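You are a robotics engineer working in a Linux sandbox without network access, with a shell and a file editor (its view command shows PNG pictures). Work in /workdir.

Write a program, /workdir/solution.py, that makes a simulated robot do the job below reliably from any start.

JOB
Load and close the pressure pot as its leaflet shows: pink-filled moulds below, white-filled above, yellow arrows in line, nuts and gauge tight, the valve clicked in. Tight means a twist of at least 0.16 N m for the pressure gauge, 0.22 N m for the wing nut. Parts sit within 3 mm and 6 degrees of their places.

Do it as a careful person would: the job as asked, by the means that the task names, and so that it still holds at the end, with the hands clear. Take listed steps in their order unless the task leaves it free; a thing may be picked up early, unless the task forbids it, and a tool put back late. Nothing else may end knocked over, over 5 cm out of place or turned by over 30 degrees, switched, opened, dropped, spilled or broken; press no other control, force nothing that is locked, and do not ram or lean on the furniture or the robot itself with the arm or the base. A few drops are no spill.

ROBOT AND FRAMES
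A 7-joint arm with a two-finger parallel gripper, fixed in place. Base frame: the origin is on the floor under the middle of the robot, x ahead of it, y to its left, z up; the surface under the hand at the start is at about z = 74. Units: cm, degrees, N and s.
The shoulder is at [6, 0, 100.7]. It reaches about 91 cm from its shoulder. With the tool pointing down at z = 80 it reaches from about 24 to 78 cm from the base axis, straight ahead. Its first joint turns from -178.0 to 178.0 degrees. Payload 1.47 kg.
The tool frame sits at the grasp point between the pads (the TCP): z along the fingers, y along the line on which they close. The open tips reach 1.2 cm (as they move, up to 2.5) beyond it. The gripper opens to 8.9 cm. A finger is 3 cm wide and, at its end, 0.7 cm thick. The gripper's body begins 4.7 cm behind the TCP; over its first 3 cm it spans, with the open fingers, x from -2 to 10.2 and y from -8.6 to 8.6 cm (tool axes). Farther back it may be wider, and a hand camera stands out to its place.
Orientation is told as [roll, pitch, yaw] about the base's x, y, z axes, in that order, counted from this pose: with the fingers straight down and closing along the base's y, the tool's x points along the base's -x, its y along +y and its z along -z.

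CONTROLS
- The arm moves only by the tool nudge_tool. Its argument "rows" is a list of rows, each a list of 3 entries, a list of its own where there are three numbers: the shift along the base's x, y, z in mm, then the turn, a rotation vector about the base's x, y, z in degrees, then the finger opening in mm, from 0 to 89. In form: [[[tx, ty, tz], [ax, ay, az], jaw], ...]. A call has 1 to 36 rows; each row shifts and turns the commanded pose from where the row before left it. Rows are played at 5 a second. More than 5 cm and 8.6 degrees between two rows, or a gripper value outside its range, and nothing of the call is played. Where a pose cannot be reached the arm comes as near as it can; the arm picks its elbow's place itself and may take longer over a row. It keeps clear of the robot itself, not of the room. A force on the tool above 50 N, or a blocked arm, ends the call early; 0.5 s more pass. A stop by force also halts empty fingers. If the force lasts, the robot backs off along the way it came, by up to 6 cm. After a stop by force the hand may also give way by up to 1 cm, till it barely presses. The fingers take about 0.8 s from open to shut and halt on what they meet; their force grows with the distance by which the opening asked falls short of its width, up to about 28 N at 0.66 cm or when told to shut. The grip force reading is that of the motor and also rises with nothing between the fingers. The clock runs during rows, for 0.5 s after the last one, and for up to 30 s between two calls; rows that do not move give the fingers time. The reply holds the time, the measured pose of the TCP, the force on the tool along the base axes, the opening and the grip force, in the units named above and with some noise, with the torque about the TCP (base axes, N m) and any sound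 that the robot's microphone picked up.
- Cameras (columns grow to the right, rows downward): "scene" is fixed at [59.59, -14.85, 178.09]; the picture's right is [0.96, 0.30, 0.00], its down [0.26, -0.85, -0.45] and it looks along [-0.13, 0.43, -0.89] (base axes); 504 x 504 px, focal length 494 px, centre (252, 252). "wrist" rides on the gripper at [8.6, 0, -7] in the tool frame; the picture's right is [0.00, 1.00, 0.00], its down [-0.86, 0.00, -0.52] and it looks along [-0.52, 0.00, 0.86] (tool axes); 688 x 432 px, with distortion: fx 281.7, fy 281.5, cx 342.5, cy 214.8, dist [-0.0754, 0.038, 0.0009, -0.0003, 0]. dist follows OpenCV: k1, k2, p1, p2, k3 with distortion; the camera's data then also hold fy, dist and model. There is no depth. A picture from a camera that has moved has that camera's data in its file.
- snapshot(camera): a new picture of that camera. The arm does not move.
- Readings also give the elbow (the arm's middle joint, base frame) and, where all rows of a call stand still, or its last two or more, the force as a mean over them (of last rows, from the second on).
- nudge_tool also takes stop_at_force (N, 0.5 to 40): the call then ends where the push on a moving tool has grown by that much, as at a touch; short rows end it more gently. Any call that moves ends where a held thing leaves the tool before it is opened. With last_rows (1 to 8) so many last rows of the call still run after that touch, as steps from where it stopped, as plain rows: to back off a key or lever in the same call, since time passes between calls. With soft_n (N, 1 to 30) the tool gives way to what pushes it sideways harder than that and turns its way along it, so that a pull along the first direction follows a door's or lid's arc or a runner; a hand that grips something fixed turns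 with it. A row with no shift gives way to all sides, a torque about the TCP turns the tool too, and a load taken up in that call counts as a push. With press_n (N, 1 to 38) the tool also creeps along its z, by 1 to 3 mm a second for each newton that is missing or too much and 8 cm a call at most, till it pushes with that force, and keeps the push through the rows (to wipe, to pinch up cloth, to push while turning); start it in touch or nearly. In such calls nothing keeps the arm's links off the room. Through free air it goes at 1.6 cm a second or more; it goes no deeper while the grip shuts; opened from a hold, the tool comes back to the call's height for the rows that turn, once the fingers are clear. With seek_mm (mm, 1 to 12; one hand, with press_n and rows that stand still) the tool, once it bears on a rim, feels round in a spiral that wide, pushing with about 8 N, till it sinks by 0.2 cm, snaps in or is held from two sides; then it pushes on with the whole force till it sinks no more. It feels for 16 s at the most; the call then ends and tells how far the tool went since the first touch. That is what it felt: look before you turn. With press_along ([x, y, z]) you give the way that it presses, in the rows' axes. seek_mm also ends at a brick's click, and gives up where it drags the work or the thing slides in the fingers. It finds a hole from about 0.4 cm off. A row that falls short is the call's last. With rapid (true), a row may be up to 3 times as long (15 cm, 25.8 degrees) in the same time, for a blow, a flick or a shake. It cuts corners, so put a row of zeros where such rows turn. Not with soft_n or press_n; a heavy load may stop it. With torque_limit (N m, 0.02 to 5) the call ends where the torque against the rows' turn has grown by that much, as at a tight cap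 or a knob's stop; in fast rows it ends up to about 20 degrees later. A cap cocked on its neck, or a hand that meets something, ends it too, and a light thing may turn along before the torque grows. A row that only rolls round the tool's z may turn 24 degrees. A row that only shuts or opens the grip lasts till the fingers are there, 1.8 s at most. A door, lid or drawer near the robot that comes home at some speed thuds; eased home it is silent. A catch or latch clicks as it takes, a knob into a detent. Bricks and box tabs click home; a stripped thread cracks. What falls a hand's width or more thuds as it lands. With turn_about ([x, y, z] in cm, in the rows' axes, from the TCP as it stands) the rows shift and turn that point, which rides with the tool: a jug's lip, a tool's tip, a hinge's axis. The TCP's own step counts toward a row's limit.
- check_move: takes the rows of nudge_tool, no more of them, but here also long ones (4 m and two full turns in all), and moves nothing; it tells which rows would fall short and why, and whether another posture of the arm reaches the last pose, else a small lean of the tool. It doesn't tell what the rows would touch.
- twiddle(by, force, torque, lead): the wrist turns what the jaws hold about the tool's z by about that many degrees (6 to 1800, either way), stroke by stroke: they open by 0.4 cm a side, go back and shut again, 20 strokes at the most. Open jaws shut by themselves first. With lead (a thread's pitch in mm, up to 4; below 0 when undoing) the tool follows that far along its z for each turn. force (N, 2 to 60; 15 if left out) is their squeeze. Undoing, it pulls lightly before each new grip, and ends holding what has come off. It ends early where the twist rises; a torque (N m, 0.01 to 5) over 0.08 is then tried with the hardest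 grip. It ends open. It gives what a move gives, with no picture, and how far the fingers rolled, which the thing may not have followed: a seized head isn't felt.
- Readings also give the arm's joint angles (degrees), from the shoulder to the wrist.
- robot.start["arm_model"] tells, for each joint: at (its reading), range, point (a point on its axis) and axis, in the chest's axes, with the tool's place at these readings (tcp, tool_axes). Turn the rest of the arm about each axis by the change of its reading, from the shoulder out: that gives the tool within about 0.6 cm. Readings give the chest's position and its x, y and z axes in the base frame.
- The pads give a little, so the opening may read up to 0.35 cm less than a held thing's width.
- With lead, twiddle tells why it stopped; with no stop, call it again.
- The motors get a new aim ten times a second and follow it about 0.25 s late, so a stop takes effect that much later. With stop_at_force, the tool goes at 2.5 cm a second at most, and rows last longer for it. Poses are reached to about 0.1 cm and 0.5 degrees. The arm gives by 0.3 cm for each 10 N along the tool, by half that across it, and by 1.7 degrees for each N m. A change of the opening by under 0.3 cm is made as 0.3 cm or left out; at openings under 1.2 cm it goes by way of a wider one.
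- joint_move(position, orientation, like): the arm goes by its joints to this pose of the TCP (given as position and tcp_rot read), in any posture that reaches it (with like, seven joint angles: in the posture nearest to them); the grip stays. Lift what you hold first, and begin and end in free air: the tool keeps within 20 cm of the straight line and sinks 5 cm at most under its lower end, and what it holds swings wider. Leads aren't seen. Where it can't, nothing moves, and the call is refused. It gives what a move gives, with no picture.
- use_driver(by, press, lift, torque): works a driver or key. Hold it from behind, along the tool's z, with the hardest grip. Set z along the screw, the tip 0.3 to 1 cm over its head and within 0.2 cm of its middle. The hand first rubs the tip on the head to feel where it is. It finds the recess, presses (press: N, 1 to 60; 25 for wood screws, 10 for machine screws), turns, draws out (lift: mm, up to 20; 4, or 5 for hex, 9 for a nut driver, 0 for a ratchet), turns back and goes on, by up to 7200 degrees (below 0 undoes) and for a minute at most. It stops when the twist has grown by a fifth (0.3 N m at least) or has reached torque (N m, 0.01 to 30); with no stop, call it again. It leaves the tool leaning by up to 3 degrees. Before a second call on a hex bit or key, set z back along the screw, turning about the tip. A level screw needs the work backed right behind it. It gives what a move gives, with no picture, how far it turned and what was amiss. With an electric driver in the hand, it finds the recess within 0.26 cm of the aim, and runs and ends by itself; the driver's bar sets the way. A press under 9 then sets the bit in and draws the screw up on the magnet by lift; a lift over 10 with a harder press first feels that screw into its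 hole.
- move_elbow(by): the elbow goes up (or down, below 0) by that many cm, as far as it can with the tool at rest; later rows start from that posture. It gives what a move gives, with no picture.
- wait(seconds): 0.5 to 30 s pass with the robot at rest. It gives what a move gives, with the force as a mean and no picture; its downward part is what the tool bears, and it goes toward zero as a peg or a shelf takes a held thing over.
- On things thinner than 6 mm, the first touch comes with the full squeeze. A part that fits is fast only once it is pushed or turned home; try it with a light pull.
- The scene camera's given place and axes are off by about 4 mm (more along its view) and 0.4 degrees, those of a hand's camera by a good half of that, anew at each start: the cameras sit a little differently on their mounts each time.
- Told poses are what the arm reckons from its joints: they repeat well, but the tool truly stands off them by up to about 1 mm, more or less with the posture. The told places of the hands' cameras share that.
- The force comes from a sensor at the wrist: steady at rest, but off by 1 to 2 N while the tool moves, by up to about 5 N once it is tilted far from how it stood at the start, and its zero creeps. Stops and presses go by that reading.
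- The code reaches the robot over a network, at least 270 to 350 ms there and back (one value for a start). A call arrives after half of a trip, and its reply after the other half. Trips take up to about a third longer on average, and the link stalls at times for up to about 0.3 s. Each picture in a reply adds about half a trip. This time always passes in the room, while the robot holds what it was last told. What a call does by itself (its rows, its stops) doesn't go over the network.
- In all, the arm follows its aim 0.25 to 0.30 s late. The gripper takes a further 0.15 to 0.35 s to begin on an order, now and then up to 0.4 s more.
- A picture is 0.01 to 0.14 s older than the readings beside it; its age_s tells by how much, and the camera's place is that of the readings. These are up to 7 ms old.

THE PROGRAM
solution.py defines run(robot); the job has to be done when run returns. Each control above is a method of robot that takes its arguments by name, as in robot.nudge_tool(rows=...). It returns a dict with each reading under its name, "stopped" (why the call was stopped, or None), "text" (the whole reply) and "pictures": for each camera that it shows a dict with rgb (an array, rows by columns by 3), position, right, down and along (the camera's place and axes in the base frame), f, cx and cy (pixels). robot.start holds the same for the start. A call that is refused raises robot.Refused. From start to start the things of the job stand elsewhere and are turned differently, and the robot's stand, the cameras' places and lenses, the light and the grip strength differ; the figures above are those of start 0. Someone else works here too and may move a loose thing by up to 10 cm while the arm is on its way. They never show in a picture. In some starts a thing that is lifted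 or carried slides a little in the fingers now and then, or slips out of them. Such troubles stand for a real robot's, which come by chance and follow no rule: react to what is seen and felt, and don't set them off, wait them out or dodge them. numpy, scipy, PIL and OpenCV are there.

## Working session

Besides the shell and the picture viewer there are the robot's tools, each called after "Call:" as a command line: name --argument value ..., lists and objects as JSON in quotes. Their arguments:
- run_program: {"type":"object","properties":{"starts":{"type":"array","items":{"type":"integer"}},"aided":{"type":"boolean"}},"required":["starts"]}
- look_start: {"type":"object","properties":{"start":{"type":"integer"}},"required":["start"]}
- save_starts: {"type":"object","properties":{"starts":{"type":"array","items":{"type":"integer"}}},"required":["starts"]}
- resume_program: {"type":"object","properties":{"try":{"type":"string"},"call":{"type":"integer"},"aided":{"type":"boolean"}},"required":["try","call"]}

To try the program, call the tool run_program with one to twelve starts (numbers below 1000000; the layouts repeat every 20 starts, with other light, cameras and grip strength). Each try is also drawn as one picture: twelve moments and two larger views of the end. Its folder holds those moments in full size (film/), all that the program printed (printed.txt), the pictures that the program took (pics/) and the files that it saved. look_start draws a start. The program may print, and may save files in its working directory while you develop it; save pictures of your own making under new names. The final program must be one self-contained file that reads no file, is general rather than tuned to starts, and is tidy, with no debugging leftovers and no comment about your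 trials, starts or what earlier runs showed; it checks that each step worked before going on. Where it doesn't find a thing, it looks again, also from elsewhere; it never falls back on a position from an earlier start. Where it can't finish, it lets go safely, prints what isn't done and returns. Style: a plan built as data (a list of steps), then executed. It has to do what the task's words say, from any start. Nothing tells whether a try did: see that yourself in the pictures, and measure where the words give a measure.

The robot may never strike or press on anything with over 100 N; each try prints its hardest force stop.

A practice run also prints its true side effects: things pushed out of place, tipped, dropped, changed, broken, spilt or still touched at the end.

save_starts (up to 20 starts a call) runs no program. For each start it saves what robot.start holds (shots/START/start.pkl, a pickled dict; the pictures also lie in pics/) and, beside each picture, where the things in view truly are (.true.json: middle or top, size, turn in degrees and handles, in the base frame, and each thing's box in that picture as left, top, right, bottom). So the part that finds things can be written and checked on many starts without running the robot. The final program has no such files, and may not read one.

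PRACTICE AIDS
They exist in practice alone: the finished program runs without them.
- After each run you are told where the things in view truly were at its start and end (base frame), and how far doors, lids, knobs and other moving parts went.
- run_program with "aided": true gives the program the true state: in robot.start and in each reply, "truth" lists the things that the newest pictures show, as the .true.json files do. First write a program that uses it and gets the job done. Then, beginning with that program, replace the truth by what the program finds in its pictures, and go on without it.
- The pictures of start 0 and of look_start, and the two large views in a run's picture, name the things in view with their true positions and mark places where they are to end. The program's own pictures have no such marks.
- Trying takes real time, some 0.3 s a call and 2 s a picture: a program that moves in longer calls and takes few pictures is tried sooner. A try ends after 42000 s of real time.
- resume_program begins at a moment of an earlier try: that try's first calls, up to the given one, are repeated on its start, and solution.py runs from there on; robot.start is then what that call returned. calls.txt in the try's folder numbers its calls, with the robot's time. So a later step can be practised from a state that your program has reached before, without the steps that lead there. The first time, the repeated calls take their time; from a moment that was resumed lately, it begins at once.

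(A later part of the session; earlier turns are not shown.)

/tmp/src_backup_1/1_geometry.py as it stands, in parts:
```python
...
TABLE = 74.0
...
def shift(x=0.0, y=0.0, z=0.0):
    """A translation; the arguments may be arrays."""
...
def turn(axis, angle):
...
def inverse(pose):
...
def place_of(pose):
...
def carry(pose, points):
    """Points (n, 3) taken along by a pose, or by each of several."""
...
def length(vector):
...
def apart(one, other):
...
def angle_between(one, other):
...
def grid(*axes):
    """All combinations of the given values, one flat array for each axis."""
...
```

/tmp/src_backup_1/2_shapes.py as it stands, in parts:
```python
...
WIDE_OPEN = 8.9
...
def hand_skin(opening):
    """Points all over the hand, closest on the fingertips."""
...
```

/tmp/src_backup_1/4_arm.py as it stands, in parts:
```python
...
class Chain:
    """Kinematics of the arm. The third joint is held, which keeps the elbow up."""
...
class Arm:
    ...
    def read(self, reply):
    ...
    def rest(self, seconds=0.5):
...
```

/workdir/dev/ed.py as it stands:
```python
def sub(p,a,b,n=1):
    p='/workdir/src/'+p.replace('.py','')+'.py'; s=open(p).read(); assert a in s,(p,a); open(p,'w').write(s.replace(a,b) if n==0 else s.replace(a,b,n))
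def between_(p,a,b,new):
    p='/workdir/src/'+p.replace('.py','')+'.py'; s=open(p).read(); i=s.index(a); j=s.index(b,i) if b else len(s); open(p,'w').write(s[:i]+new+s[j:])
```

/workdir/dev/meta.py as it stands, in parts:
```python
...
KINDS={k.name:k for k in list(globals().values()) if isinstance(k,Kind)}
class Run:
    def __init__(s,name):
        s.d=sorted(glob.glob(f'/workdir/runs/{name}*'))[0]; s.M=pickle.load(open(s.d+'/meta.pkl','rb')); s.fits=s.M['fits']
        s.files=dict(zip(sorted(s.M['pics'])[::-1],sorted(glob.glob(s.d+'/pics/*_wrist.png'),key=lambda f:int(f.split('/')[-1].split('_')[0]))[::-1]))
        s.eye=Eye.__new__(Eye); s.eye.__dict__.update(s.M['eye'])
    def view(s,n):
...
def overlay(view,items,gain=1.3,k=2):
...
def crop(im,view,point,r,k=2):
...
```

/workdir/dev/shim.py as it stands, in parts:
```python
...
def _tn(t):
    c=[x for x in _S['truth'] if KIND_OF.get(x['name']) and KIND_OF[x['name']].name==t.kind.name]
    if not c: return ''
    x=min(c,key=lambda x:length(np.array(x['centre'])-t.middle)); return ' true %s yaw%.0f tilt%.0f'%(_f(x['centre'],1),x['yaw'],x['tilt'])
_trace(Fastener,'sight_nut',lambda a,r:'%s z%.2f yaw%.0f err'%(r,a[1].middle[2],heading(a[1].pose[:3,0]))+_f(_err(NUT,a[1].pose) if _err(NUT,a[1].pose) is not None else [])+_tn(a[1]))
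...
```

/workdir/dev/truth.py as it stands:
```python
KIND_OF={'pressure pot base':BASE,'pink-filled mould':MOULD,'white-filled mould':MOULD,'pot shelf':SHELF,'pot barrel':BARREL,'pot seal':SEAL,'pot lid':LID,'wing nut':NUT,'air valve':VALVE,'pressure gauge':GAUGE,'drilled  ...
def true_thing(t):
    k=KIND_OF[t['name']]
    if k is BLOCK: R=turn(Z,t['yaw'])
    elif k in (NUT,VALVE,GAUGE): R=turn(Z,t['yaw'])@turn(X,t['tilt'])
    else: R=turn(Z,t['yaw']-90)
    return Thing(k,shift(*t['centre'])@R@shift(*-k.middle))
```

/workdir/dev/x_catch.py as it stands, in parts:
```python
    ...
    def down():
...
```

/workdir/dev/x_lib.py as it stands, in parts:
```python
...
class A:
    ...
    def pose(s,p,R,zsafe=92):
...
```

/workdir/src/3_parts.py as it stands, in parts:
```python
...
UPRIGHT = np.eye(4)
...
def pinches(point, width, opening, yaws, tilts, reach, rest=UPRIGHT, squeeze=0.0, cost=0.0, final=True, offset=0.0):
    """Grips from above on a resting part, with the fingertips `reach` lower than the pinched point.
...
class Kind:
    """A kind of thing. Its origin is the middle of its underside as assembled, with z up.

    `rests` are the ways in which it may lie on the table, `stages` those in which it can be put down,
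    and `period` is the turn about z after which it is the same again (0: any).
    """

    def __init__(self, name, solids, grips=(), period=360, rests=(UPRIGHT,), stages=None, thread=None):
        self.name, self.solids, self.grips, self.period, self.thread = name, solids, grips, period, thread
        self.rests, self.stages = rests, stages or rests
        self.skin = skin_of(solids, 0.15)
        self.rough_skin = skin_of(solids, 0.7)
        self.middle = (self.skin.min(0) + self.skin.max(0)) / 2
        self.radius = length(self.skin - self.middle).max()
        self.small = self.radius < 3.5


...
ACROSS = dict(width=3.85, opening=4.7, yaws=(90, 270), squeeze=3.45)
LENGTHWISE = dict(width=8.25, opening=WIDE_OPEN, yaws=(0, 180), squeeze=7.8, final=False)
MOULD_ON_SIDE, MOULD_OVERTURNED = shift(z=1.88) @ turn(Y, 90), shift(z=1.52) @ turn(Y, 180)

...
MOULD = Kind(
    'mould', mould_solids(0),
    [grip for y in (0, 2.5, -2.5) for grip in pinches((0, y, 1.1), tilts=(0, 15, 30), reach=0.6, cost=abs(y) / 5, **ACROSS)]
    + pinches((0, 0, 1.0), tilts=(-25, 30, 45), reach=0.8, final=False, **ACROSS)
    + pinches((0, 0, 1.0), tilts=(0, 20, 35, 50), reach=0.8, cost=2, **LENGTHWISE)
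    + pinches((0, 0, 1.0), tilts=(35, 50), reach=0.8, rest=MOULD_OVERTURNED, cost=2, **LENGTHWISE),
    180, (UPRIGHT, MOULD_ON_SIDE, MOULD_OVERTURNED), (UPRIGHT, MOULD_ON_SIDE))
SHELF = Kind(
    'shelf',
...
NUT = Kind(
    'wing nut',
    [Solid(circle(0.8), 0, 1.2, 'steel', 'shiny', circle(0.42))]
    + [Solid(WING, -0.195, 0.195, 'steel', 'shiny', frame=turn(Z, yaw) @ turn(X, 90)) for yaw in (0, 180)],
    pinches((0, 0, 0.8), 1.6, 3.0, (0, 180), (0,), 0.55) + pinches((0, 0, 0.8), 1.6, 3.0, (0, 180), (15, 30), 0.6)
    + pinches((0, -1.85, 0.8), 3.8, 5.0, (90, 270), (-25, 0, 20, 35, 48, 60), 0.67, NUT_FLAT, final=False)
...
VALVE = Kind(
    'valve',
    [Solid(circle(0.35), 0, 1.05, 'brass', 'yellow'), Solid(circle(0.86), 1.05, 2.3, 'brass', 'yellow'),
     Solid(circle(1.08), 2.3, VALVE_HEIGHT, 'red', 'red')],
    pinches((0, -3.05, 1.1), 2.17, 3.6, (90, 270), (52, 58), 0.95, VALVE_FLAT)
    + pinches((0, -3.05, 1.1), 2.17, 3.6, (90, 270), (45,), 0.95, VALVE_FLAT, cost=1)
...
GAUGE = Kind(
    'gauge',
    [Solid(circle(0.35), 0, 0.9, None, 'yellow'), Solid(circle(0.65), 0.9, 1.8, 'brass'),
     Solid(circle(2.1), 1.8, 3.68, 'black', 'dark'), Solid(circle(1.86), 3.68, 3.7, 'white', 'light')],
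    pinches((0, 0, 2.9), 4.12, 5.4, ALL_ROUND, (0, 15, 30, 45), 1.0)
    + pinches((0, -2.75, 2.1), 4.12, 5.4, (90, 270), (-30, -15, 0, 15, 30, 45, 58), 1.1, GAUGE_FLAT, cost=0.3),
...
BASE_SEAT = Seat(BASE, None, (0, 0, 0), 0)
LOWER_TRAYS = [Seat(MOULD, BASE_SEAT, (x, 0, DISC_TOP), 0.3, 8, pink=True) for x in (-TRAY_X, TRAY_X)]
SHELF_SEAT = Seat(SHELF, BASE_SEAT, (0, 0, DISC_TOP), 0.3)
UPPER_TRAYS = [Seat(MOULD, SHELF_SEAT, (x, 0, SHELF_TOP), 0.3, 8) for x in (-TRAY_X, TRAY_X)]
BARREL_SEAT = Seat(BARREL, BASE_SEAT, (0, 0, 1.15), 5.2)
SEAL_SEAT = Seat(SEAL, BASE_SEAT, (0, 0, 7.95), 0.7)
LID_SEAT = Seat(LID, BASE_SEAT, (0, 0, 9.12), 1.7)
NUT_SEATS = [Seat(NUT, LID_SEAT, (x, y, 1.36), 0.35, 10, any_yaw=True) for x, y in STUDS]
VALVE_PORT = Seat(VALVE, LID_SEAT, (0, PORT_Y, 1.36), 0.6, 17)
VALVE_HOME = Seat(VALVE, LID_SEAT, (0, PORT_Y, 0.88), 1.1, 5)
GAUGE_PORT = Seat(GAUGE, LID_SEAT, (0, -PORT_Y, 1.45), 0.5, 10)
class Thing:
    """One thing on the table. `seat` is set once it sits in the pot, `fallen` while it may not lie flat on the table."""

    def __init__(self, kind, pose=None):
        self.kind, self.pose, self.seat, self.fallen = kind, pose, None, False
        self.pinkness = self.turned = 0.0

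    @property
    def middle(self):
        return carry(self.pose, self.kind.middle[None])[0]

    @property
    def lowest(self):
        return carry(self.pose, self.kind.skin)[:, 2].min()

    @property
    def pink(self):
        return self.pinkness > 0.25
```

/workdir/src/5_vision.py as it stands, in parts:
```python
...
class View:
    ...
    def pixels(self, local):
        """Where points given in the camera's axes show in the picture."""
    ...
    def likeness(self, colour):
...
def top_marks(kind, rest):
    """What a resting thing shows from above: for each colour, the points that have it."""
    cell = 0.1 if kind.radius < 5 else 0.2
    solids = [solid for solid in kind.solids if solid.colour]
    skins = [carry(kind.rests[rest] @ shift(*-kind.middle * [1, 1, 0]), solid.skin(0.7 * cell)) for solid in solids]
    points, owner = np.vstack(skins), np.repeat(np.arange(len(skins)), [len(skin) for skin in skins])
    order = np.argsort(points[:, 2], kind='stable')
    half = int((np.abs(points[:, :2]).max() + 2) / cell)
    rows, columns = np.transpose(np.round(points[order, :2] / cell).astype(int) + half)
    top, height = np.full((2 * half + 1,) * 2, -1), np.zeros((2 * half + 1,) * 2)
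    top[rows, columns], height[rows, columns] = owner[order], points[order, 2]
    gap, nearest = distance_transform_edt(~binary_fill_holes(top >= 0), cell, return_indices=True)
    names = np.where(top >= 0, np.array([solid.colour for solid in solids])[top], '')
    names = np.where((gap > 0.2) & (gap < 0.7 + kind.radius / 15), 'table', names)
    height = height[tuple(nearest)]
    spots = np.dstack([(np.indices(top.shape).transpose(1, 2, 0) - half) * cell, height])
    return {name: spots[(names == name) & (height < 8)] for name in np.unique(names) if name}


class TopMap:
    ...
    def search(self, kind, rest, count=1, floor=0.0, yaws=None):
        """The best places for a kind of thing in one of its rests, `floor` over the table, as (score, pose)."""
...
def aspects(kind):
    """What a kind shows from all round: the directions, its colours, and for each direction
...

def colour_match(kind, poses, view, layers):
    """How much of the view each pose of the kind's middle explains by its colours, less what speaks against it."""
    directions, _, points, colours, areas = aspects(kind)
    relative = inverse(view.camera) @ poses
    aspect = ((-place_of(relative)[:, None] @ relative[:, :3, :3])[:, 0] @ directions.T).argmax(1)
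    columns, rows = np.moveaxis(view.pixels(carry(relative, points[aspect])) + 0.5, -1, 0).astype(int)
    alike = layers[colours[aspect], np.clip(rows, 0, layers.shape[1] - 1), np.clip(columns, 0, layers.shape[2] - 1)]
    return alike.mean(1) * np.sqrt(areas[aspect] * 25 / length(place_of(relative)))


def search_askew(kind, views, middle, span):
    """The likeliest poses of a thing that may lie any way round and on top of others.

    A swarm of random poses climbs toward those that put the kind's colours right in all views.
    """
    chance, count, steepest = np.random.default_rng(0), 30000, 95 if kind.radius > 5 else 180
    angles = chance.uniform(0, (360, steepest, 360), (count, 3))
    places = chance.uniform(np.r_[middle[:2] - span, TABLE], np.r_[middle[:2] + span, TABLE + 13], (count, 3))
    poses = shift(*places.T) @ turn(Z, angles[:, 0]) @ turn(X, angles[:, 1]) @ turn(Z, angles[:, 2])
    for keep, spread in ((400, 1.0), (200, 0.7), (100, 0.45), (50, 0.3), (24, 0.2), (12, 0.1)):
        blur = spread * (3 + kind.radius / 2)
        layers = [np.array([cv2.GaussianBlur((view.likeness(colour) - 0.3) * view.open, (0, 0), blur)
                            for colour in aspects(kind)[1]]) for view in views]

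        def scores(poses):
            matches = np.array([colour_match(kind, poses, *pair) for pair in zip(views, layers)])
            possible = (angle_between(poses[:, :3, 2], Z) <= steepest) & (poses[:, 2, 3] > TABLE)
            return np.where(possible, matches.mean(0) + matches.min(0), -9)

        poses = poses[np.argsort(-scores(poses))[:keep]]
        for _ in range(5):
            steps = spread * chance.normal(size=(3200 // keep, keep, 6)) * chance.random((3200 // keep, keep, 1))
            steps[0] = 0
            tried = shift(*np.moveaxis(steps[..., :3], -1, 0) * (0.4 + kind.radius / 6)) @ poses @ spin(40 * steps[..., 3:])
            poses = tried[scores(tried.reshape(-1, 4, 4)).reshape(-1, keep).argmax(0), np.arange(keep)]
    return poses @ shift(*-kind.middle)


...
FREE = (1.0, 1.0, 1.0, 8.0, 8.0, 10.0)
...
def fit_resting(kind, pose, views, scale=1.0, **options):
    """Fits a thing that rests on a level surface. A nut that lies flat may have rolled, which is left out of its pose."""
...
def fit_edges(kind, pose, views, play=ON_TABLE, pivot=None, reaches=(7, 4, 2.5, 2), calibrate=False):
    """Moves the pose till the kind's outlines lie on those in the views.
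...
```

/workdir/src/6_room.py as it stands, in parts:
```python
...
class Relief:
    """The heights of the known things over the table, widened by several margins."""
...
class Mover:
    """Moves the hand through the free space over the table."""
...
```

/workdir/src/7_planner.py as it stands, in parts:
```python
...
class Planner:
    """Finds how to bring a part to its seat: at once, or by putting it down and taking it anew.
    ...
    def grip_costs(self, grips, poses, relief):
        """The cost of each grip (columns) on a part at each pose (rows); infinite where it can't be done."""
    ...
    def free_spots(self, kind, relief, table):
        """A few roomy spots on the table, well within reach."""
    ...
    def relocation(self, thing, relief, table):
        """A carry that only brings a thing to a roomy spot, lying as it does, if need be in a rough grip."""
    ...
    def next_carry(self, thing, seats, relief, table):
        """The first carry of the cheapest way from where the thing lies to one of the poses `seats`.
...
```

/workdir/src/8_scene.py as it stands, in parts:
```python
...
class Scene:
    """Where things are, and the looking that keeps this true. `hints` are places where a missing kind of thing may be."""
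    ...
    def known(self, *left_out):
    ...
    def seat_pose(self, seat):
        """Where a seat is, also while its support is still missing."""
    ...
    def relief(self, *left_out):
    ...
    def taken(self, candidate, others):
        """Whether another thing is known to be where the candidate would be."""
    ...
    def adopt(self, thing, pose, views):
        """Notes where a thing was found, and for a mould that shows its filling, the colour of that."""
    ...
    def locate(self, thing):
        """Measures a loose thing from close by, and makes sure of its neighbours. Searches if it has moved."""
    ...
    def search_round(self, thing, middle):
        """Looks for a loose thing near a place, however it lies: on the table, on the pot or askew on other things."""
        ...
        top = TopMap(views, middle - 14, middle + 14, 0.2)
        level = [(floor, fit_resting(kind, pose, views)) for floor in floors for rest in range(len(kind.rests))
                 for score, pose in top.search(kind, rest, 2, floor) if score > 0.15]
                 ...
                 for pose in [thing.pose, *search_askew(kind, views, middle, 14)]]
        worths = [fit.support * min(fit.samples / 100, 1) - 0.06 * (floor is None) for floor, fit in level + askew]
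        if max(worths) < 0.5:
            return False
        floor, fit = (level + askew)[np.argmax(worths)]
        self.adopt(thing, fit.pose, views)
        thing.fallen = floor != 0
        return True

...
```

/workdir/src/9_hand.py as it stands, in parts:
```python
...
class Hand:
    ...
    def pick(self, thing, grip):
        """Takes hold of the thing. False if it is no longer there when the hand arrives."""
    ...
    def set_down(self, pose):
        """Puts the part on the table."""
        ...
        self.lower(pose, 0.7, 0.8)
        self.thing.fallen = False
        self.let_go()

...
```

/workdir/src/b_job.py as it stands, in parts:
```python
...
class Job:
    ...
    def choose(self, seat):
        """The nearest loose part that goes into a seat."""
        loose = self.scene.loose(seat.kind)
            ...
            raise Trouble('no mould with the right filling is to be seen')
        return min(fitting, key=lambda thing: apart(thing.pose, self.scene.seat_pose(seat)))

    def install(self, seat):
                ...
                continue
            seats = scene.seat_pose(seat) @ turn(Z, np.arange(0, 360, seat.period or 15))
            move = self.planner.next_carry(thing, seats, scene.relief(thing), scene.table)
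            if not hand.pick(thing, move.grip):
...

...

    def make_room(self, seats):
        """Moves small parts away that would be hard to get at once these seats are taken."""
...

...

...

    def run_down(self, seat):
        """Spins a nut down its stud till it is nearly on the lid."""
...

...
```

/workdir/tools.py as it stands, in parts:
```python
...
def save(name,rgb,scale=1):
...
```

Call:
run_program --starts '[8,10,12,14]' --aided true

```text
start 8: the program ran to its end; ended at 199 s after 83 calls; force stops 0; side effects: none; picture: runs/024_start8/film.png
truly, at the start (base frame, cm): pressure pot base middle [48.5, 47.0, 79.4], turned -128.0 degrees; pot shelf middle [19.5, 43.2, 76.9], turned 154.0 degrees; pink-filled mould middle [26.9, 28.9, 74.8], turned -44.0 degrees; pink-filled mould middle [46.0, 26.4, 74.8], turned 131.0 degrees; white-filled mould middle [37.0, 17.5, 74.8], turned 116.0 degrees; white-filled mould middle [38.0, 36.2, 74.8], turned -31.0 degrees; pot barrel middle [34.5, 63.6, 77.7], turned 134.0 degrees; pot seal middle [11.4, 70.9, 74.5], turned -106.0 degrees; pot lid middle [56.8, 9.1, 75.4], turned -35.0 degrees; pressure gauge middle [63.1, 34.8, 75.8], turned -27.0 degrees; air valve middle [75.7, 33.4, 75.1], turned -156.0 degrees; wing nut middle [70.0, 0.5, 74.8], turned -151.0 degrees; wing nut middle [70.8, 13.9, 74.8], turned 20.0 degrees; wing nut middle [79.1, 10.0, 74.8], turned -96.0 degrees; wing nut middle [68.4, -6.3, 74.8], turned 128.0 degrees
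truly, at the end (base frame, cm): pressure pot base middle [48.5, 47.0, 79.4], turned -128.0 degrees; pot shelf middle [19.5, 43.2, 76.9], turned 154.0 degrees; pink-filled mould middle [26.9, 28.9, 74.8], turned -44.0 degrees; pink-filled mould middle [40.3, 40.4, 75.7], turned 157.0 degrees; white-filled mould middle [37.0, 17.5, 74.8], turned 116.0 degrees; white-filled mould middle [37.9, 35.9, 74.8], turned -34.0 degrees; pot barrel middle [34.5, 63.6, 77.7], turned 134.0 degrees; pot seal middle [11.4, 70.9, 74.5], turned -106.0 degrees; pot lid middle [56.8, 9.1, 75.4], turned -35.0 degrees; pressure gauge middle [63.1, 34.8, 75.8], turned -27.0 degrees; air valve middle [75.7, 33.4, 75.1], turned -156.0 degrees; wing nut middle [70.0, 0.5, 74.8], turned -151.0 degrees; wing nut middle [70.8, 13.9, 74.8], turned 20.0 degrees; wing nut middle [79.1, 10.0, 74.8], turned -96.0 degrees; wing nut middle [68.4, -6.3, 74.8], turned 128.0 degrees; pressure pot leaflet middle [62.1, 65.7, 87.3], turned -49.0 degrees
Stopped: there is no way to take hold of the mould. Not done: put a pi ['2:the mould slipped out', '2:there is no way to take hold of the mould', '2:there is no way to take hold of the mould', '2:there is no way to take hold of the mould', '2:there is no way to take hold of the mould']

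start 10: the program ran to its end; ended at 1904 s after 886 calls; force stops 0; side effects: none; picture: runs/024_start10/film.png
truly, at the start (base frame, cm): pressure pot base middle [42.5, 45.5, 79.4], turned -45.0 degrees; pot shelf middle [16.1, 44.1, 76.9], turned -56.0 degrees; pink-filled mould middle [23.8, 32.2, 74.8], turned -33.0 degrees; pink-filled mould middle [36.7, 30.5, 74.8], turned -64.0 degrees; white-filled mould middle [35.3, 20.7, 74.8], turned -46.0 degrees; white-filled mould middle [28.7, 37.2, 74.8], turned -40.0 degrees; pot barrel middle [29.7, 58.7, 77.7], turned 45.0 degrees; pot seal middle [2.9, 63.7, 74.5], turned -106.0 degrees; pot lid middle [52.4, 13.9, 75.4], turned 148.0 degrees; pressure gauge middle [65.5, 20.8, 75.8], turned 159.0 degrees; air valve middle [53.4, 37.6, 75.1], turned -62.0 degrees; wing nut middle [74.1, 4.8, 74.8], turned 118.0 degrees; wing nut middle [68.3, 33.7, 74.8], turned 39.0 degrees; wing nut middle [77.4, 13.1, 74.8], turned 43.0 degrees; wing nut middle [59.9, 41.2, 74.8], turned -76.0 degrees; drilled block middle [57.6, 29.3, 74.9], turned -45.0 degrees
truly, at the end (base frame, cm): pressure pot base middle [42.5, 45.5, 79.4], turned -45.0 degrees; pot shelf middle [15.0, 43.6, 76.9], turned -55.0 degrees; pink-filled mould middle [14.0, 56.1, 74.8], turned -146.0 degrees; pink-filled mould middle [36.7, 30.5, 74.8], turned -64.0 degrees; white-filled mould middle [35.3, 20.7, 74.8], turned -46.0 degrees; white-filled mould middle [28.7, 37.2, 74.8], turned -40.0 degrees; pot barrel middle [29.8, 58.8, 77.7], turned 45.0 degrees; pot seal middle [2.9, 63.7, 74.5], turned -106.0 degrees; pot lid middle [52.4, 13.9, 75.4], turned 148.0 degrees; pressure gauge middle [65.5, 20.8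, 75.8], turned 159.0 degrees; air valve middle [53.4, 37.6, 75.1], turned -62.0 degrees; wing nut middle [74.1, 4.8, 74.8], turned 118.0 degrees; wing nut middle [68.3, 33.7, 74.8], turned 39.0 degrees; wing nut middle [77.4, 13.1, 74.8], turned 43.0 degrees; wing nut middle [59.9, 41.2, 74.8], turned -76.0 degrees; pressure pot leaflet middle [61.6, 62.8, 87.3], turned -51.0 degrees
Stopped: the mould does not come to lie so that it can be fitted. Not ['2:the mould slipped out', '2:the mould does not come to lie so that it can be fitted', '2:the mould does not come to lie so that it can be fitted', '2:the mould does not come to lie so that it can be fitted', '2:the mould does not come to lie so that it can be fitted']

start 12: the program ran to its end; ended at 452 s after 207 calls; force stops 0; side effects: none; picture: runs/024_start12/film.png
truly, at the start (base frame, cm): pressure pot base middle [40.0, 47.6, 79.4], turned -141.0 degrees; pot shelf middle [6.4, 47.5, 76.9], turned -42.0 degrees; pink-filled mould middle [15.1, 35.5, 74.8], turned -40.0 degrees; pink-filled mould middle [62.6, 30.2, 74.8], turned 169.0 degrees; white-filled mould middle [26.9, 22.3, 74.8], turned -120.0 degrees; white-filled mould middle [25.0, 39.5, 74.8], turned 45.0 degrees; pot barrel middle [24.1, 59.3, 77.7], turned 52.0 degrees; pot seal middle [6.5, 73.4, 74.5], turned 124.0 degrees; pot lid middle [45.3, 15.3, 75.4], turned -49.0 degrees; pressure gauge middle [52.2, 39.7, 75.8], turned 31.0 degrees; air valve middle [61.1, -4.5, 75.1], turned -125.0 degrees; wing nut middle [73.6, 21.1, 74.8], turned 177.0 degrees; wing nut middle [50.8, 2.1, 74.8], turned -116.0 degrees; wing nut middle [26.4, 31.3, 74.8], turned 121.0 degrees; wing nut middle [65.8, 20.3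, 74.8], turned 142.0 degrees; drilled block middle [50.6, 29.3, 74.9], turned -45.0 degrees
truly, at the end (base frame, cm): pressure pot base middle [40.0, 47.6, 79.4], turned -141.0 degrees; pot shelf middle [40.4, 47.2, 78.7], turned 39.0 degrees; pink-filled mould middle [42.4, 44.7, 76.6], turned 39.0 degrees; white-filled mould middle [26.9, 22.3, 74.8], turned -120.0 degrees; white-filled mould middle [19.6, 58.7, 74.8], turned 105.0 degrees; pot barrel middle [23.9, 59.6, 77.7], turned 52.0 degrees; pot lid middle [45.3, 15.3, 75.4], turned -49.0 degrees; pressure gauge middle [52.2, 39.7, 75.8], turned 31.0 degrees; air valve middle [61.1, -4.5, 75.1], turned -125.0 degrees; wing nut middle [73.6, 21.1, 74.8], turned 177.0 degrees; wing nut middle [49.7, 1.6, 74.8], turned -140.0 degrees; wing nut middle [26.4, 31.3, 74.8], turned 121.0 degrees; wing nut middle [65.8, 20.3, 74.8], turned 142.0 degrees; pressure pot leaflet middle [59.8, 60.5, 87.3], turned -45.0 degrees; drilled block middle [50.6, 29.3, 74.9], turned -45.0 degrees
Stopped: there is no way to take hold of the mould. Not done: put a wh ['2:the mould slipped out', '4:the shelf slipped out', '5:the mould slipped out', '5:there is no way to take hold of the mould', '5:there is no way to take hold of the mould', '5:there is no way to take hold of the mould', '5:there is no way to take hold of the mould']

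start 14: the program ran to its end; ended at 624 s after 297 calls; force stops 0; side effects: pot mould on the floor; picture: runs/024_start14/film.png
truly, at the start (base frame, cm): pressure pot base middle [50.6, 42.9, 79.4], turned -39.0 degrees; pot shelf middle [27.8, 48.7, 76.9], turned -34.0 degrees; pink-filled mould middle [31.0, 30.3, 74.8], turned -42.0 degrees; pink-filled mould middle [43.4, 30.1, 74.8], turned -52.0 degrees; white-filled mould middle [41.0, 20.4, 74.8], turned -26.0 degrees; white-filled mould middle [35.8, 37.2, 74.8], turned -40.0 degrees; pot barrel middle [38.0, 62.9, 77.7], turned 44.0 degrees; pot seal middle [9.7, 66.7, 74.5], turned -168.0 degrees; pot lid middle [59.8, 15.6, 75.4], turned 138.0 degrees; pressure gauge middle [84.4, 17.6, 75.8], turned 47.0 degrees; air valve middle [76.7, 17.9, 75.1], turned -36.0 degrees; wing nut middle [67.2, -5.4, 74.8], turned -58.0 degrees; wing nut middle [49.1, 8.8, 74.8], turned 84.0 degrees; wing nut middle [78.2, 7.5, 74.8], turned 126.0 degrees; wing nut middle [69.2, 5.2, 74.8], turned 42.0 degrees
truly, at the end (base frame, cm): pressure pot base middle [50.6, 42.9, 79.4], turned -39.0 degrees; pot shelf middle [27.8, 48.7, 76.9], turned -34.0 degrees; pink-filled mould middle [43.4, 30.1, 74.8], turned -52.0 degrees; white-filled mould middle [41.0, 20.4, 74.8], turned -27.0 degrees; white-filled mould middle [35.8, 37.2, 74.8], turned -40.0 degrees; pot barrel middle [38.0, 62.9, 77.7], turned 44.0 degrees; pot seal middle [9.7, 66.7, 74.5], turned -168.0 degrees; pot lid middle [59.8, 15.6, 75.4], turned 138.0 degrees; pressure gauge middle [84.4, 17.6, 75.8], turned 47.0 degrees; air valve middle [76.7, 17.9, 75.1], turned -36.0 degrees; wing nut middle [67.2, -5.4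, 74.8], turned -58.0 degrees; wing nut middle [49.1, 8.8, 74.8], turned 84.0 degrees; wing nut middle [78.2, 7.5, 74.8], turned 126.0 degrees; wing nut middle [69.2, 5.2, 74.8], turned 42.0 degrees; drilled block middle [64.7, 29.3, 74.9], turned -45.0 degrees; pressure pot leaflet middle [74.5, 56.9, 87.3], turned -51.0 degrees
Stopped: could not find the mould. Not done: put a pink-filled mould o ['2:the mould slipped out', '2:could not find the mould', '2:could not find the mould', '2:could not find the mould', '2:could not find the mould']
```

```bash
cd /workdir && for s in 8 10 12 14; do echo == $s; dev/lg 024_start$s 2 5 | grep -v "fit#" | head -34; done; cat > /tmp/t2.py <<'EOF'
exec(open('/workdir/dev/meta.py').read())
ims=[]
for name,k in (('024_start8',0),('024_start10',0),('024_start12',-1),('024_start14',0)):
    R=Run(name); r=R.M['rounds'][k]; kind=KINDS[r['things'][r['i']][0]]
    for n in r['pics']:
        v=R.view(n); ims.append(crop(overlay(v,[(kind,r['pose'])] if r['found'] else [],1.2,1),v,Thing(kind,r['pose']).middle,130,1))
T.save('a.png',T.grid(ims,6))
EOF
dev/v < /tmp/t2.py
```

```text
== 8
STEP 2 put a pink-filled mould on the base call 24 t68 cpu33
 = locate (45.94 26.34 74.78) pink1.00 err(-.06 -.06 -.02 .19)
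 = next_carry cost6.4 w3.9 final1 tilt 0>0
X drop mould on mould (39.42 40.63 88.63)
!! TROUBLE the mould slipped out
 > put_back
 > find_pot
 = search_round True (40.23 40.13 74.74) tilt180 fallen0 true (40.3 40.4 75.7) yaw157 tilt21
 = locate (40.20 40.09 74.78) pink0.99 err(-.10 -.31 -.92 .31)
!! TROUBLE there is no way to take hold of the mould
 > put_back
 > find_pot
 = locate (40.23 40.13 74.78) pink0.99 err(-.07 -.27 -.92 .16)
!! TROUBLE there is no way to take hold of the mould
 > put_back
 > find_pot
 = locate (40.23 40.12 74.78) pink0.99 err(-.07 -.28 -.92 .29)
!! TROUBLE there is no way to take hold of the mould
 > put_back
 > find_pot
 = locate (40.23 40.12 74.78) pink1.00 err(-.07 -.28 -.92 .23)
!! TROUBLE there is no way to take hold of the mould
 > put_back
 > find_pot
Stopped: there is no way to take hold of the mould. Not done: put a pink-filled mould on the base; put a pink-filled mould on the base; stand the shelf over them; put a white-filled mould on

== 10
STEP 2 put a pink-filled mould on the base call 24 t69 cpu33
 = locate (23.75 32.11 74.74) pink1.00 err(-.05 -.09 -.06 .22)
 = relocation cost4.5 w8.2 final0 tilt 35>35
 = next_carry cost4.5 w8.2 final0 tilt 35>35
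X drop mould on shelf (22.58 44.01 87.38)
!! TROUBLE the mould slipped out
 > put_back
 > find_pot
 = search_round True (25.89 49.44 74.74) tilt180 fallen0 true (25.9 49.5 74.8) yaw-24 tilt180
 = search_table missing []
 = locate (25.88 49.44 74.74) pink1.00 err(-.02 -.06 -.06 1.50)
 = relocation cost6.5 w8.2 final0 tilt 35>35
 = next_carry cost6.5 w8.2 final0 tilt 35>35
 > set_down
 = lower -.02
 = locate (14.11 55.73 74.74) pink1.00 err(.01 -.17 -.06 -.32)
 = relocation cost4.2 w8.2 final0 tilt 35>35
 = next_carry cost4.2 w8.2 final0 tilt 35>35
 > set_down
 = lower -.04
 = locate (14.00 55.80 74.74) pink1.00 err(0 -.20 -.06 -.21)
 = relocation cost3.9 w8.2 final0 tilt 35>35
 = next_carry cost3.9 w8.2 final0 tilt 35>35
 > set_down
 = lower -.02
 = locate (14.03 55.79 74.74) pink1.00 err(.03 -.11 -.06 -.74)
 = relocation cost3.9 w8.2 final0 tilt 35>35
 = next_carry cost3.9 w8.2 final0 tilt 35>35
 > set_down
 = lower -.01
 = locate (14.02 55.88 74.74) pink1.00 err(.02 -.22 -.06 -.64)
 = relocation cost3.9 w8.2 final0 tilt 35>35
 = next_carry cost3.9 w8.2 final0 tilt 35>35
 > set_down
== 12
STEP 2 put a pink-filled mould on the base call 25 t71 cpu33
 = locate (62.57 30.10 74.78) pink1.00 err(-.03 -.10 -.02 -.34)
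 = next_carry cost6.4 w3.9 final1 tilt 0>0
X drop mould on lid (49.69 5.65 87.55)
!! TROUBLE the mould slipped out
 > put_back
 > find_pot
 = locate (15.09 35.45 74.78) pink1.00 err(-.01 -.05 -.02 -.74)
 = next_carry cost6.5 w3.9 final1 tilt 0>0
 > fit_in mould
 = lower .08
 = inspect s0.80 tilt0.9
 = confirm off(-.07 .06 .03)
STEP 3 put a pink-filled mould on the base call 73 t166 cpu39
 = search_round True (52.10 9.57 75.31) tilt0 fallen1 true (52.1 9.6 75.4) yaw105 tilt0
 = locate (52.10 9.57 75.31) pink1.00 err(0 -.03 -.09 -.55)
 = next_carry cost7.4 w3.9 final1 tilt 0>0
 > fit_in mould
 = lower -.00
 = inspect s0.85 tilt1.2
 = confirm off(-.05 -.03 .01)
STEP 4 stand the shelf over them call 103 t225 cpu44
 = locate (6.44 47.52 76.85) pink0.00 err(.04 .02 -.05 -.17)
 = next_carry cost3.4 w1.2 final1 tilt 0>0
X drop shelf on mould (26.87 43.96 90.82)
!! TROUBLE the shelf slipped out
 > put_back
 > find_pot
 = search_round True (23.91 45.27 77.62) tilt8 fallen1 true (23.9 45.2 77.7) yaw-36 tilt9
 = locate (23.91 45.27 77.62) pink0.00 err(.01 .07 -.08 -.68)
 = next_carry cost3.4 w1.2 final1 tilt 8>0
 > fit_in shelf
 = lower .09
 = inspect s0.78 tilt0.3
== 14
STEP 2 put a pink-filled mould on the base call 25 t73 cpu33
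 = locate (31.08 30.24 74.74) pink1.00 err(.08 -.06 -.06 .15)
 = relocation cost4.0 w8.2 final0 tilt 35>35
 = next_carry cost4.0 w8.2 final0 tilt 35>35
X drop mould on mould (37.66 18.95 87.35)
   REFUSED joint_move it found no way there; nothing moved
!! TROUBLE the mould slipped out
 > put_back
 > find_pot
 = search_round False (37.65 18.94 76.86) tilt170 fallen1
 = search_table missing ['mould']
 = search_round False (37.65 18.94 76.86) tilt170 fallen1
 = search_round False (37.65 18.94 76.86) tilt170 fallen1
!! TROUBLE could not find the mould
 > put_back
 > find_pot
 = search_round False (37.65 18.94 76.86) tilt170 fallen1
 = search_table missing ['mould']
 = search_round False (37.65 18.94 76.86) tilt170 fallen1
 = search_round False (37.65 18.94 76.86) tilt170 fallen1
!! TROUBLE could not find the mould
 > put_back
 > find_pot
 = search_round False (37.65 18.94 76.86) tilt170 fallen1
 = search_table missing ['mould']
 = search_round False (37.65 18.94 76.86) tilt170 fallen1
 = search_round False (37.65 18.94 76.86) tilt170 fallen1
!! TROUBLE could not find the mould
 > put_back
 > find_pot
 = search_round False (37.65 18.94 76.86) tilt170 fallen1
 = search_table missing ['mould']
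 = search_round False (37.65 18.94 76.86) tilt170 fallen1
 = search_round False (37.65 18.94 76.86) tilt170 fallen1
```

View /workdir/view/a.png

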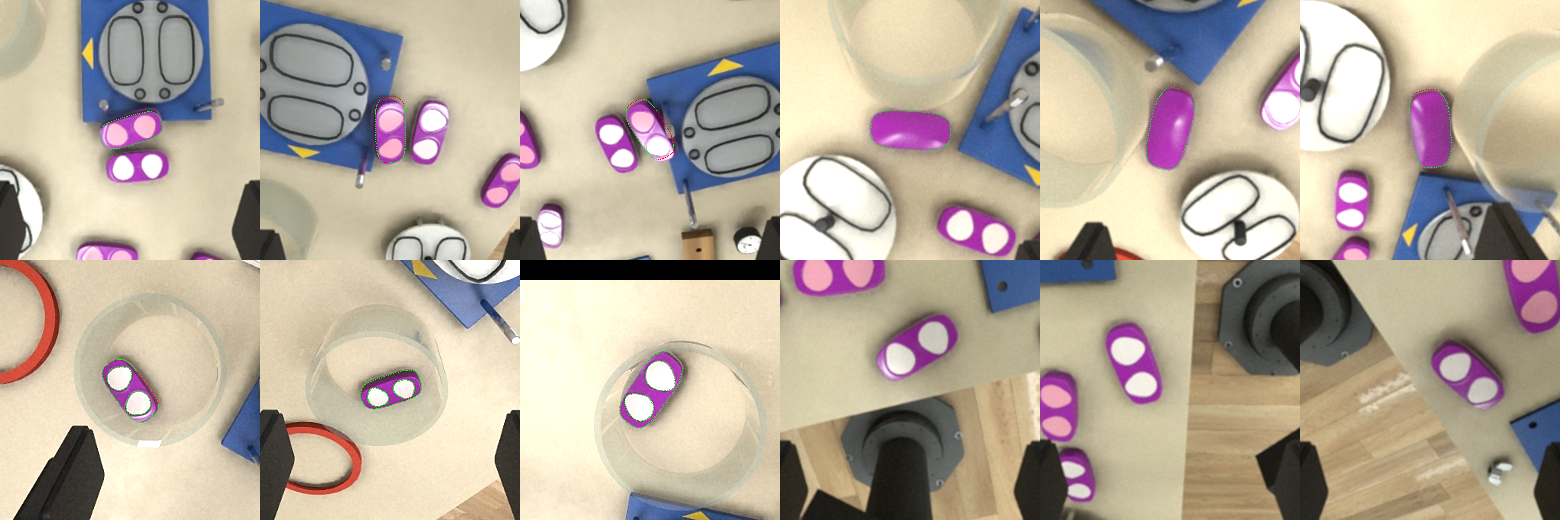

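```bash
cd /workdir && python3 - <<'EOF'
exec(open('dev/ed.py').read())
sub('3_parts','''    + pinches((0, 0, 1.0), tilts=(0, 20, 35, 50), reach=0.8, cost=2, **LENGTHWISE)
    + pinches((0, 0, 1.0), tilts=(35, 50), reach=0.8, rest=MOULD_OVERTURNED, cost=2, **LENGTHWISE),
    180, (UPRIGHT, MOULD_ON_SIDE, MOULD_OVERTURNED), (UPRIGHT, MOULD_ON_SIDE))
''','''    + [grip for rest in (UPRIGHT, MOULD_OVERTURNED)
       for grip in pinches((0, 0, 1.0), 8.25, WIDE_OPEN, (0, 180), (0, 20, 40, 52, 60), 0.8, rest, 7.8, 2, False)],
    180, stages=(UPRIGHT, MOULD_ON_SIDE))
''')
sub('3_parts','''LENGTHWISE = dict(width=8.25, opening=WIDE_OPEN, yaws=(0, 180), squeeze=7.8, final=False)
''','')
sub('9_hand','''        self.thing.fallen = False
''','''        self.thing.fallen = all(abs(pose[2, 2] - rest[2, 2]) > 0.1 for rest in self.thing.kind.rests)
''')
between_('5_vision','def colour_match(','def search_askew(','''def colour_layers(kind, view, blur):
    """For each of a kind's colours, how much each pixel speaks for it or against it."""
    return np.array([cv2.GaussianBlur((view.likeness(colour) - 0.3) * view.open, (0, 0), blur) for colour in aspects(kind)[1]])


def colour_match(kind, poses, views, layers):
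    """How well each pose of a kind's middle explains the views by its colours."""
    directions, _, points, colours, areas = aspects(kind)
    matches = []
    for view, layer in zip(views, layers):
        relative = inverse(view.camera) @ poses
        aspect = ((-place_of(relative)[:, None] @ relative[:, :3, :3])[:, 0] @ directions.T).argmax(1)
        columns, rows = np.moveaxis(view.pixels(carry(relative, points[aspect])) + 0.5, -1, 0).astype(int)
        alike = layer[colours[aspect], np.clip(rows, 0, layer.shape[1] - 1), np.clip(columns, 0, layer.shape[2] - 1)]
        matches.append(alike.mean(1) * np.sqrt(areas[aspect] * 25 / length(place_of(relative))))
    return np.mean(matches, 0) + np.min(matches, 0)


''')
between_('5_vision','        blur = spread * (3','        poses = poses[np.argsort','''        layers = [colour_layers(kind, view, spread * (3 + kind.radius / 2)) for view in views]

        def scores(poses):
            possible = (angle_between(poses[:, :3, 2], Z) <= steepest) & (poses[:, 2, 3] > TABLE)
            return np.where(possible, colour_match(kind, poses, views, layers), -9)

''')
between_('8_scene','        worths = [fit.support * min','        self.adopt(thing, fit.pose, views)\n        thing.fallen','''        floors, fits = zip(*level, *askew)
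        colours = colour_match(kind, np.array([fit.pose for fit in fits]) @ shift(*kind.middle), views,
                               [colour_layers(kind, view, 0.5) for view in views])
        worths = [fit.support * min(fit.samples / 100, 1) + match / 2 - 0.06 * (floor is None)
                  for floor, fit, match in zip(floors, fits, colours)]
        floor, fit = floors[np.argmax(worths)], fits[np.argmax(worths)]
        if max(worths) < 0.7 or fit.support < 0.4:
            return False
''')
sub('b_job','key=lambda thing: apart(thing.pose, self.scene.seat_pose(seat)))','key=lambda thing: (not thing.fallen, apart(thing.pose, self.scene.seat_pose(seat))))')
sub('b_job','"""The nearest loose part that goes into a seat."""','"""The loose part that is to go into a seat: one that has fallen, else the nearest."""')
sub('b_job','''            seats = scene.seat_pose(seat) @ turn(Z, np.arange(0, 360, seat.period or 15))
''','''            blocker = self.blocker(thing)
            if blocker:
                self.move_aside(blocker)
                continue
            seats = scene.seat_pose(seat) @ turn(Z, np.arange(0, 360, seat.period or 15))
''')
between_('b_job','    def make_room(','    def run_down(','''    def access(self, thing, others):
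        """The costs of a thing's grips where it lies among the others."""
        return self.planner.grip_costs(thing.kind.grips, thing.pose[None], Relief(others))[0]

    def blocker(self, thing):
        """A loose part that leaves the hand no way to a thing, if there is one."""
        scene = self.scene
        if np.isinf(self.access(thing, scene.known(thing)).min()):
            loose = [other for other in scene.known(thing) if other.kind.grips and not other.seat]
            for other in sorted(loose, key=lambda other: length(other.middle - thing.middle) - other.kind.radius)[:4]:
                if self.access(thing, scene.known(thing, other)).min() < np.inf:
                    return other
        return None

    def move_aside(self, thing):
        self.scene.locate(thing)
        move = self.planner.relocation(thing, self.scene.relief(thing), self.scene.table)
        if self.hand.pick(thing, move.grip):
            self.hand.set_down(move.goal)

    def make_room(self, seats):
        """Moves small parts away that would be hard to get at once these seats are taken."""
        scene = self.scene
        coming = [Thing(seat.kind, scene.seat_pose(seat)) for seat in seats]
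        for thing in 2 * (scene.loose(NUT) + scene.loose(VALVE) + scene.loose(GAUGE)):
            now, later = self.access(thing, scene.known(thing)), self.access(thing, scene.known(thing) + coming)
            if later.min() > 2.5 and np.isfinite(later).sum() < np.isfinite(now).sum():
                self.move_aside(thing)

''')
EOF
cat > dev/rounds.py <<'EOF'
exec(open('/workdir/dev/meta.py').read())
class FA: pass
def replay(R,r):
    SE=[BASE_SEAT,*LOWER_TRAYS,SHELF_SEAT,*UPPER_TRAYS,BARREL_SEAT,SEAL_SEAT,LID_SEAT,*NUT_SEATS,VALVE_PORT,GAUGE_PORT,VALVE_HOME]
    a=FA(); a.chain=Chain(list(R.M['states'].values())[0]['start']); sc=Scene(a,Mover(a)); sc.table=list(R.M['states'].values())[0]['table']
    for t,(k,p,s,pk) in zip(sc.things,r['things']): t.pose,t.seat,t.pinkness=p,None if s is None else SE[s],pk
    it=iter(r['pics']); sc.look=lambda *a,**k:R.view(next(it)); th=sc.things[r['i']]
    import inspect,sys
    loc={}
    def tr(f,e,a):
        if f.f_code.co_name!='search_round': return None
        def t2(f,e,a):
            if e=='return': loc.update(f.f_locals)
            return t2
        return t2
    sys.settrace(tr); ok=sc.search_round(th,r['middle']); sys.settrace(None)
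    return sc,th,ok,loc
def report(name,ks=None):
  for d in sorted(glob.glob(f'/workdir/runs/{name}*')):
    R=Run(d.split('/')[-1]+'/'); seen=[]
    for k,r in enumerate(R.M.get('rounds',[])):
        kind=KINDS[r['things'][r['i']][0]]
        c=[t for n in r['pics'] for t in R.M['pics'][n]['truth'] if KIND_OF.get(t['name']) is kind and not any(length(np.array(t['centre'])-Thing(kind,p).middle)<1.2 for j,(kk,p,_,_) in enumerate(r['things']) if kk==kind.name and j!=r['i'])]
        tr=min(c,key=lambda t:length(np.array(t['centre'])-r['middle'])) if c else None
        key=(kind.name,tr and tuple(np.round(tr['centre'])),tuple(np.round(r['middle']/4)))
        if key in seen or ks and k not in ks: continue
        seen.append(key); sc,th,ok,L=replay(R,r); b=np.argmax(L['worths']); f=L['fits'][b]; m=Thing(kind,f.pose).middle
        print(d.split('/')[-1],k,kind.name,ok,'floor',L['floors'][b] and round(L['floors'][b],1),'s%.2f n%d c%.2f w%.2f'%(f.support,f.samples,L['colours'][b],L['worths'][b]),'tilt%.0f'%angle_between(f.pose[:3,2],Z),tr and ('true',tr['tilt'],'err',(m-tr['centre']).round(1).tolist(),'far%.0f'%length((r['middle']-tr['centre'])[:2])))
EOF
(cat dev/rounds.py; cat <<'EOF'
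report('024')
R=Run('024_start10'); sc,th,ok,L=replay(R,R.M['rounds'][0]); pl=Planner(sc.mover)
for i in range(4):
    c=pl.next_carry(th,sc.seat_pose(LOWER_TRAYS[0])@turn(Z,np.array([0,180.])),sc.relief(th),sc.table); print(c.cost,c.final,[angle_between((q@c.grip.pose)[:3,2],-Z).round() for q in (th.pose,c.goal)],c.goal[2,2].round(2)); th.pose=c.goal; th.fallen=c.goal[2,2]<.9
    if c.final: break
EOF
) | dev/v
```

```text
Traceback (most recent call last):
  File "/tmp/v_7537.py", line 32, in <module>
    report('024')
    ~~~~~~^^^^^^^
  File "/tmp/v_7537.py", line 23, in report
    R=Run(d.split('/')[-1]+'/'); seen=[]
  File "<string>", line 6, in __init__
NotADirectoryError: [Errno 20] Not a directory: '/workdir/runs/024_start10/calls.txt/meta.pkl'
```

```bash
cd /workdir && sed -i "s|s.d=sorted(glob.glob(f'/workdir/runs/{name}\*'))\[0\]|s.d=sorted(glob.glob(f'/workdir/runs/{name}*'),key=len)[0]|" dev/meta.py && sed -i "s|R=Run(d.split('/')\[-1\]+'/')|R=Run(d.split('/')[-1])|" dev/rounds.py && cat > /tmp/t3.py <<'EOF'
report('024')
R=Run('024_start10'); sc,th,ok,L=replay(R,R.M['rounds'][0]); pl=Planner(sc.mover)
for i in range(4):
    c=pl.next_carry(th,sc.seat_pose(LOWER_TRAYS[0])@turn(Z,np.array([0,180.])),sc.relief(th),sc.table); print(c.cost,c.final,[angle_between((q@c.grip.pose)[:3,2],-Z).round() for q in (th.pose,c.goal)],c.goal[2,2].round(2)); th.pose=c.goal; th.fallen=c.goal[2,2]<.9
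    if c.final: break
EOF
cat dev/rounds.py /tmp/t3.py | dev/v
```

```text
024_start10 0 mould True floor None s0.96 n276 c1.33 w1.57 tilt143 ('true', 180, 'err', [-0.0, -0.1, 0.2], 'far6')
024_start12 0 mould True floor None s0.98 n540 c1.18 w1.51 tilt2 ('true', 0, 'err', [-0.0, -0.0, -0.1], 'far5')
024_start12 1 shelf True floor None s0.86 n1410 c1.17 w1.39 tilt8 ('true', 9, 'err', [0.0, 0.1, -0.1], 'far3')
024_start12 2 mould True floor 0 s0.94 n540 c1.06 w1.47 tilt0 ('true', 0, 'err', [-0.0, 0.0, -0.0], 'far9')
024_start14 0 mould False floor None s0.01 n505 c0.23 w0.06 tilt91 None
024_start14 2 mould False floor None s0.00 n540 c0.60 w0.24 tilt23 None
024_start8 0 mould True floor None s0.68 n524 c0.91 w1.08 tilt10 ('true', 21, 'err', [-0.0, -0.2, -0.3], 'far1')Traceback (most recent call last):
  File "/tmp/v_7564.py", line 35, in <module>
    c=pl.next_carry(th,sc.seat_pose(LOWER_TRAYS[0])@turn(Z,np.array([0,180.])),sc.relief(th),sc.table); print(c.cost,c.final,[angle_between((q@c.grip.pose)[:3,2],-Z).round() for q in (th.pose,c.goal)],c.goal[2,2].round(2)); th.pose=c.goal; th.fallen=c.goal[2,2]<.9
  File "/workdir/src/7_planner.py", line 94, in next_carry
    return self.relocation(thing, relief, table)
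           ~~~~~~~~~~~~~~~^^^^^^^^^^^^^^^^^^^^^^
  File "/workdir/src/7_planner.py", line 67, in relocation
    raise Trouble(f'there is no way to take hold of the {kind.name}')
src.Trouble: there is no way to take hold of the mould
```

```bash
cd /workdir && python3 - <<'EOF'
exec(open('dev/ed.py').read())
sub('3_parts','''    `rests` are the ways in which it may lie on the table, `stages` those in which it can be put down,
    and `period` is the turn about z after which it is the same again (0: any).
''','''    `rests` are the ways in which it may lie on the table, `tumbles` those that only a fall leads to, and `stages`
    those in which it can be put down. `period` is the turn about z after which it is the same again (0: any).
''')
sub('3_parts','stages=None, thread=None):','stages=None, thread=None, tumbles=()):')
sub('3_parts','self.rests, self.stages = rests, stages or rests','self.rests, self.stages, self.lies = rests, stages or rests, rests + tumbles')
sub('3_parts','180, stages=(UPRIGHT, MOULD_ON_SIDE))','180, stages=(UPRIGHT, MOULD_ON_SIDE), tumbles=(MOULD_ON_SIDE, MOULD_OVERTURNED))')
sub('3_parts','''    @property
    def pink(self):''','''    @property
    def at_rest(self):
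        return self.lowest < TABLE + 0.35 and any(abs(self.pose[2, 2] - rest[2, 2]) < 0.1 for rest in self.kind.rests)

    @property
    def pink(self):''')
sub('5_vision','kind.rests[rest]','kind.lies[rest]',0)
sub('9_hand','all(abs(pose[2, 2] - rest[2, 2]) > 0.1 for rest in self.thing.kind.rests)','not Thing(self.thing.kind, pose).at_rest')
between_('8_scene','        level = [(floor, fit_resting','        self.adopt(thing, fit.pose, views)\n        thing.fallen','''        level = [fit_resting(kind, pose, views) for floor in floors for rest in range(len(kind.lies))
                 for score, pose in top.search(kind, rest, 2, floor) if score > 0.15]
        fits = level + [fit_edges(kind, pose, views, FREE, None, (10, 7, 4, 2.5, 2))
                        for pose in [thing.pose, *search_askew(kind, views, middle, 14)]]
        colours = colour_match(kind, np.array([fit.pose for fit in fits]) @ shift(*kind.middle), views,
                               [colour_layers(kind, view, 0.5) for view in views])
        worths = np.array([fit.support * min(fit.samples / 100, 1) for fit in fits]) + np.minimum(colours, 1.1) / 2
        worths[len(level):] -= 0.08
        fit = fits[worths.argmax()]
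        if worths.max() < 0.7 or fit.support < 0.4:
            return False
''')
sub('8_scene','thing.fallen = floor != 0','thing.fallen = worths.argmax() >= len(level) or not thing.at_rest')
s=open('dev/rounds.py').read().replace("'floor',L['floors'][b] and round(L['floors'][b],1)","'level' if b<len(L['level']) else 'askew'"); open('dev/rounds.py','w').write(s)
EOF
cat dev/rounds.py /tmp/t3.py | dev/v
```

```text
024_start10 0 mould True level s0.92 n276 c1.36 w1.47 tilt180 ('true', 180, 'err', [-0.0, -0.1, -0.1], 'far6')
024_start12 0 mould True askew s0.98 n540 c1.17 w1.45 tilt0 ('true', 0, 'err', [-0.0, -0.0, -0.1], 'far5')
024_start12 1 shelf True askew s0.86 n1410 c1.15 w1.33 tilt8 ('true', 9, 'err', [0.0, 0.1, -0.1], 'far3')
024_start12 2 mould True level s0.94 n540 c1.06 w1.47 tilt0 ('true', 0, 'err', [-0.0, 0.0, -0.0], 'far9')
024_start14 0 mould False level s1.00 n21 c0.01 w0.22 tilt180 None
024_start14 2 mould False askew s0.00 n540 c0.60 w0.22 tilt23 None
024_start8 0 mould True askew s0.68 n524 c0.91 w1.06 tilt10 ('true', 21, 'err', [-0.0, -0.2, -0.3], 'far1')
6.6692582611313735 False [np.float64(40.0), np.float64(40.0)] -1.0
3.599738772077896 False [np.float64(20.0), np.float64(20.0)] -1.0
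2.444172288246835 False [np.float64(0.0), np.float64(0.0)] -1.0
2.4441034151004857 False [np.float64(0.0), np.float64(0.0)] -1.0
```

```bash
cd /workdir && (cat dev/rounds.py; cat <<'EOF'
R=Run('024_start10'); sc,th,ok,L=replay(R,R.M['rounds'][0]); pl=Planner(sc.mover); rel=sc.relief(th)
sp=pl.free_spots(MOULD,rel,sc.table); print(sp)
idx=[i for i,g in enumerate(MOULD.grips) if g.width>8]
for nm,rest in (('up',UPRIGHT),('side',MOULD_ON_SIDE),('over',MOULD_OVERTURNED)):
    st=shift(*sp[0],TABLE)@turn(Z,np.arange(0,360,20))@rest
    c=pl.grip_costs(MOULD.grips,st,rel); print(nm,c.min(0)[idx].round(1))
    print([ (carry(st[0]@MOULD.grips[i].pose,hand_skin(8.9))[:,2].min()-TABLE).round(2) for i in idx])
EOF
) | dev/v | sed 's/np.float64//g'
```

```text
[array([70., 14.]), array([ 2., 64.]), array([14., 56.])]
up [0.2 0.4 0.9 2.2 2.9 0.2 0.4 0.9 2.2 2.9 inf inf inf inf inf inf inf inf
 inf inf]
[(0.45), (0.44), (0.39), (0.36), (0.33), (0.45), (0.44), (0.39), (0.36), (0.33), (-21.14), (-21.71), (-19.51), (-16.96), (-15.23), (-21.14), (-21.71), (-19.51), (-16.96), (-15.23)]
side [inf inf inf inf inf inf inf inf inf 1.6 inf inf inf inf 1.6 inf inf inf
 inf inf]
[(-3.62), (-8.75), (-14.72), (-17.4), (-18.72), (-9.0), (-6.06), (-1.71), (0.07), (0.34), (-9.0), (-6.06), (-1.71), (0.07), (0.34), (-3.62), (-8.75), (-14.72), (-17.4), (-18.72)]
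over [inf inf inf inf inf inf inf inf inf inf 0.2 0.4 0.9 2.2 2.9 0.2 0.4 0.9
 2.2 2.9]
[(-21.14), (-21.71), (-19.51), (-16.96), (-15.23), (-21.14), (-21.71), (-19.51), (-16.96), (-15.23), (0.45), (0.44), (0.39), (0.36), (0.33), (0.45), (0.44), (0.39), (0.36), (0.33)]
```

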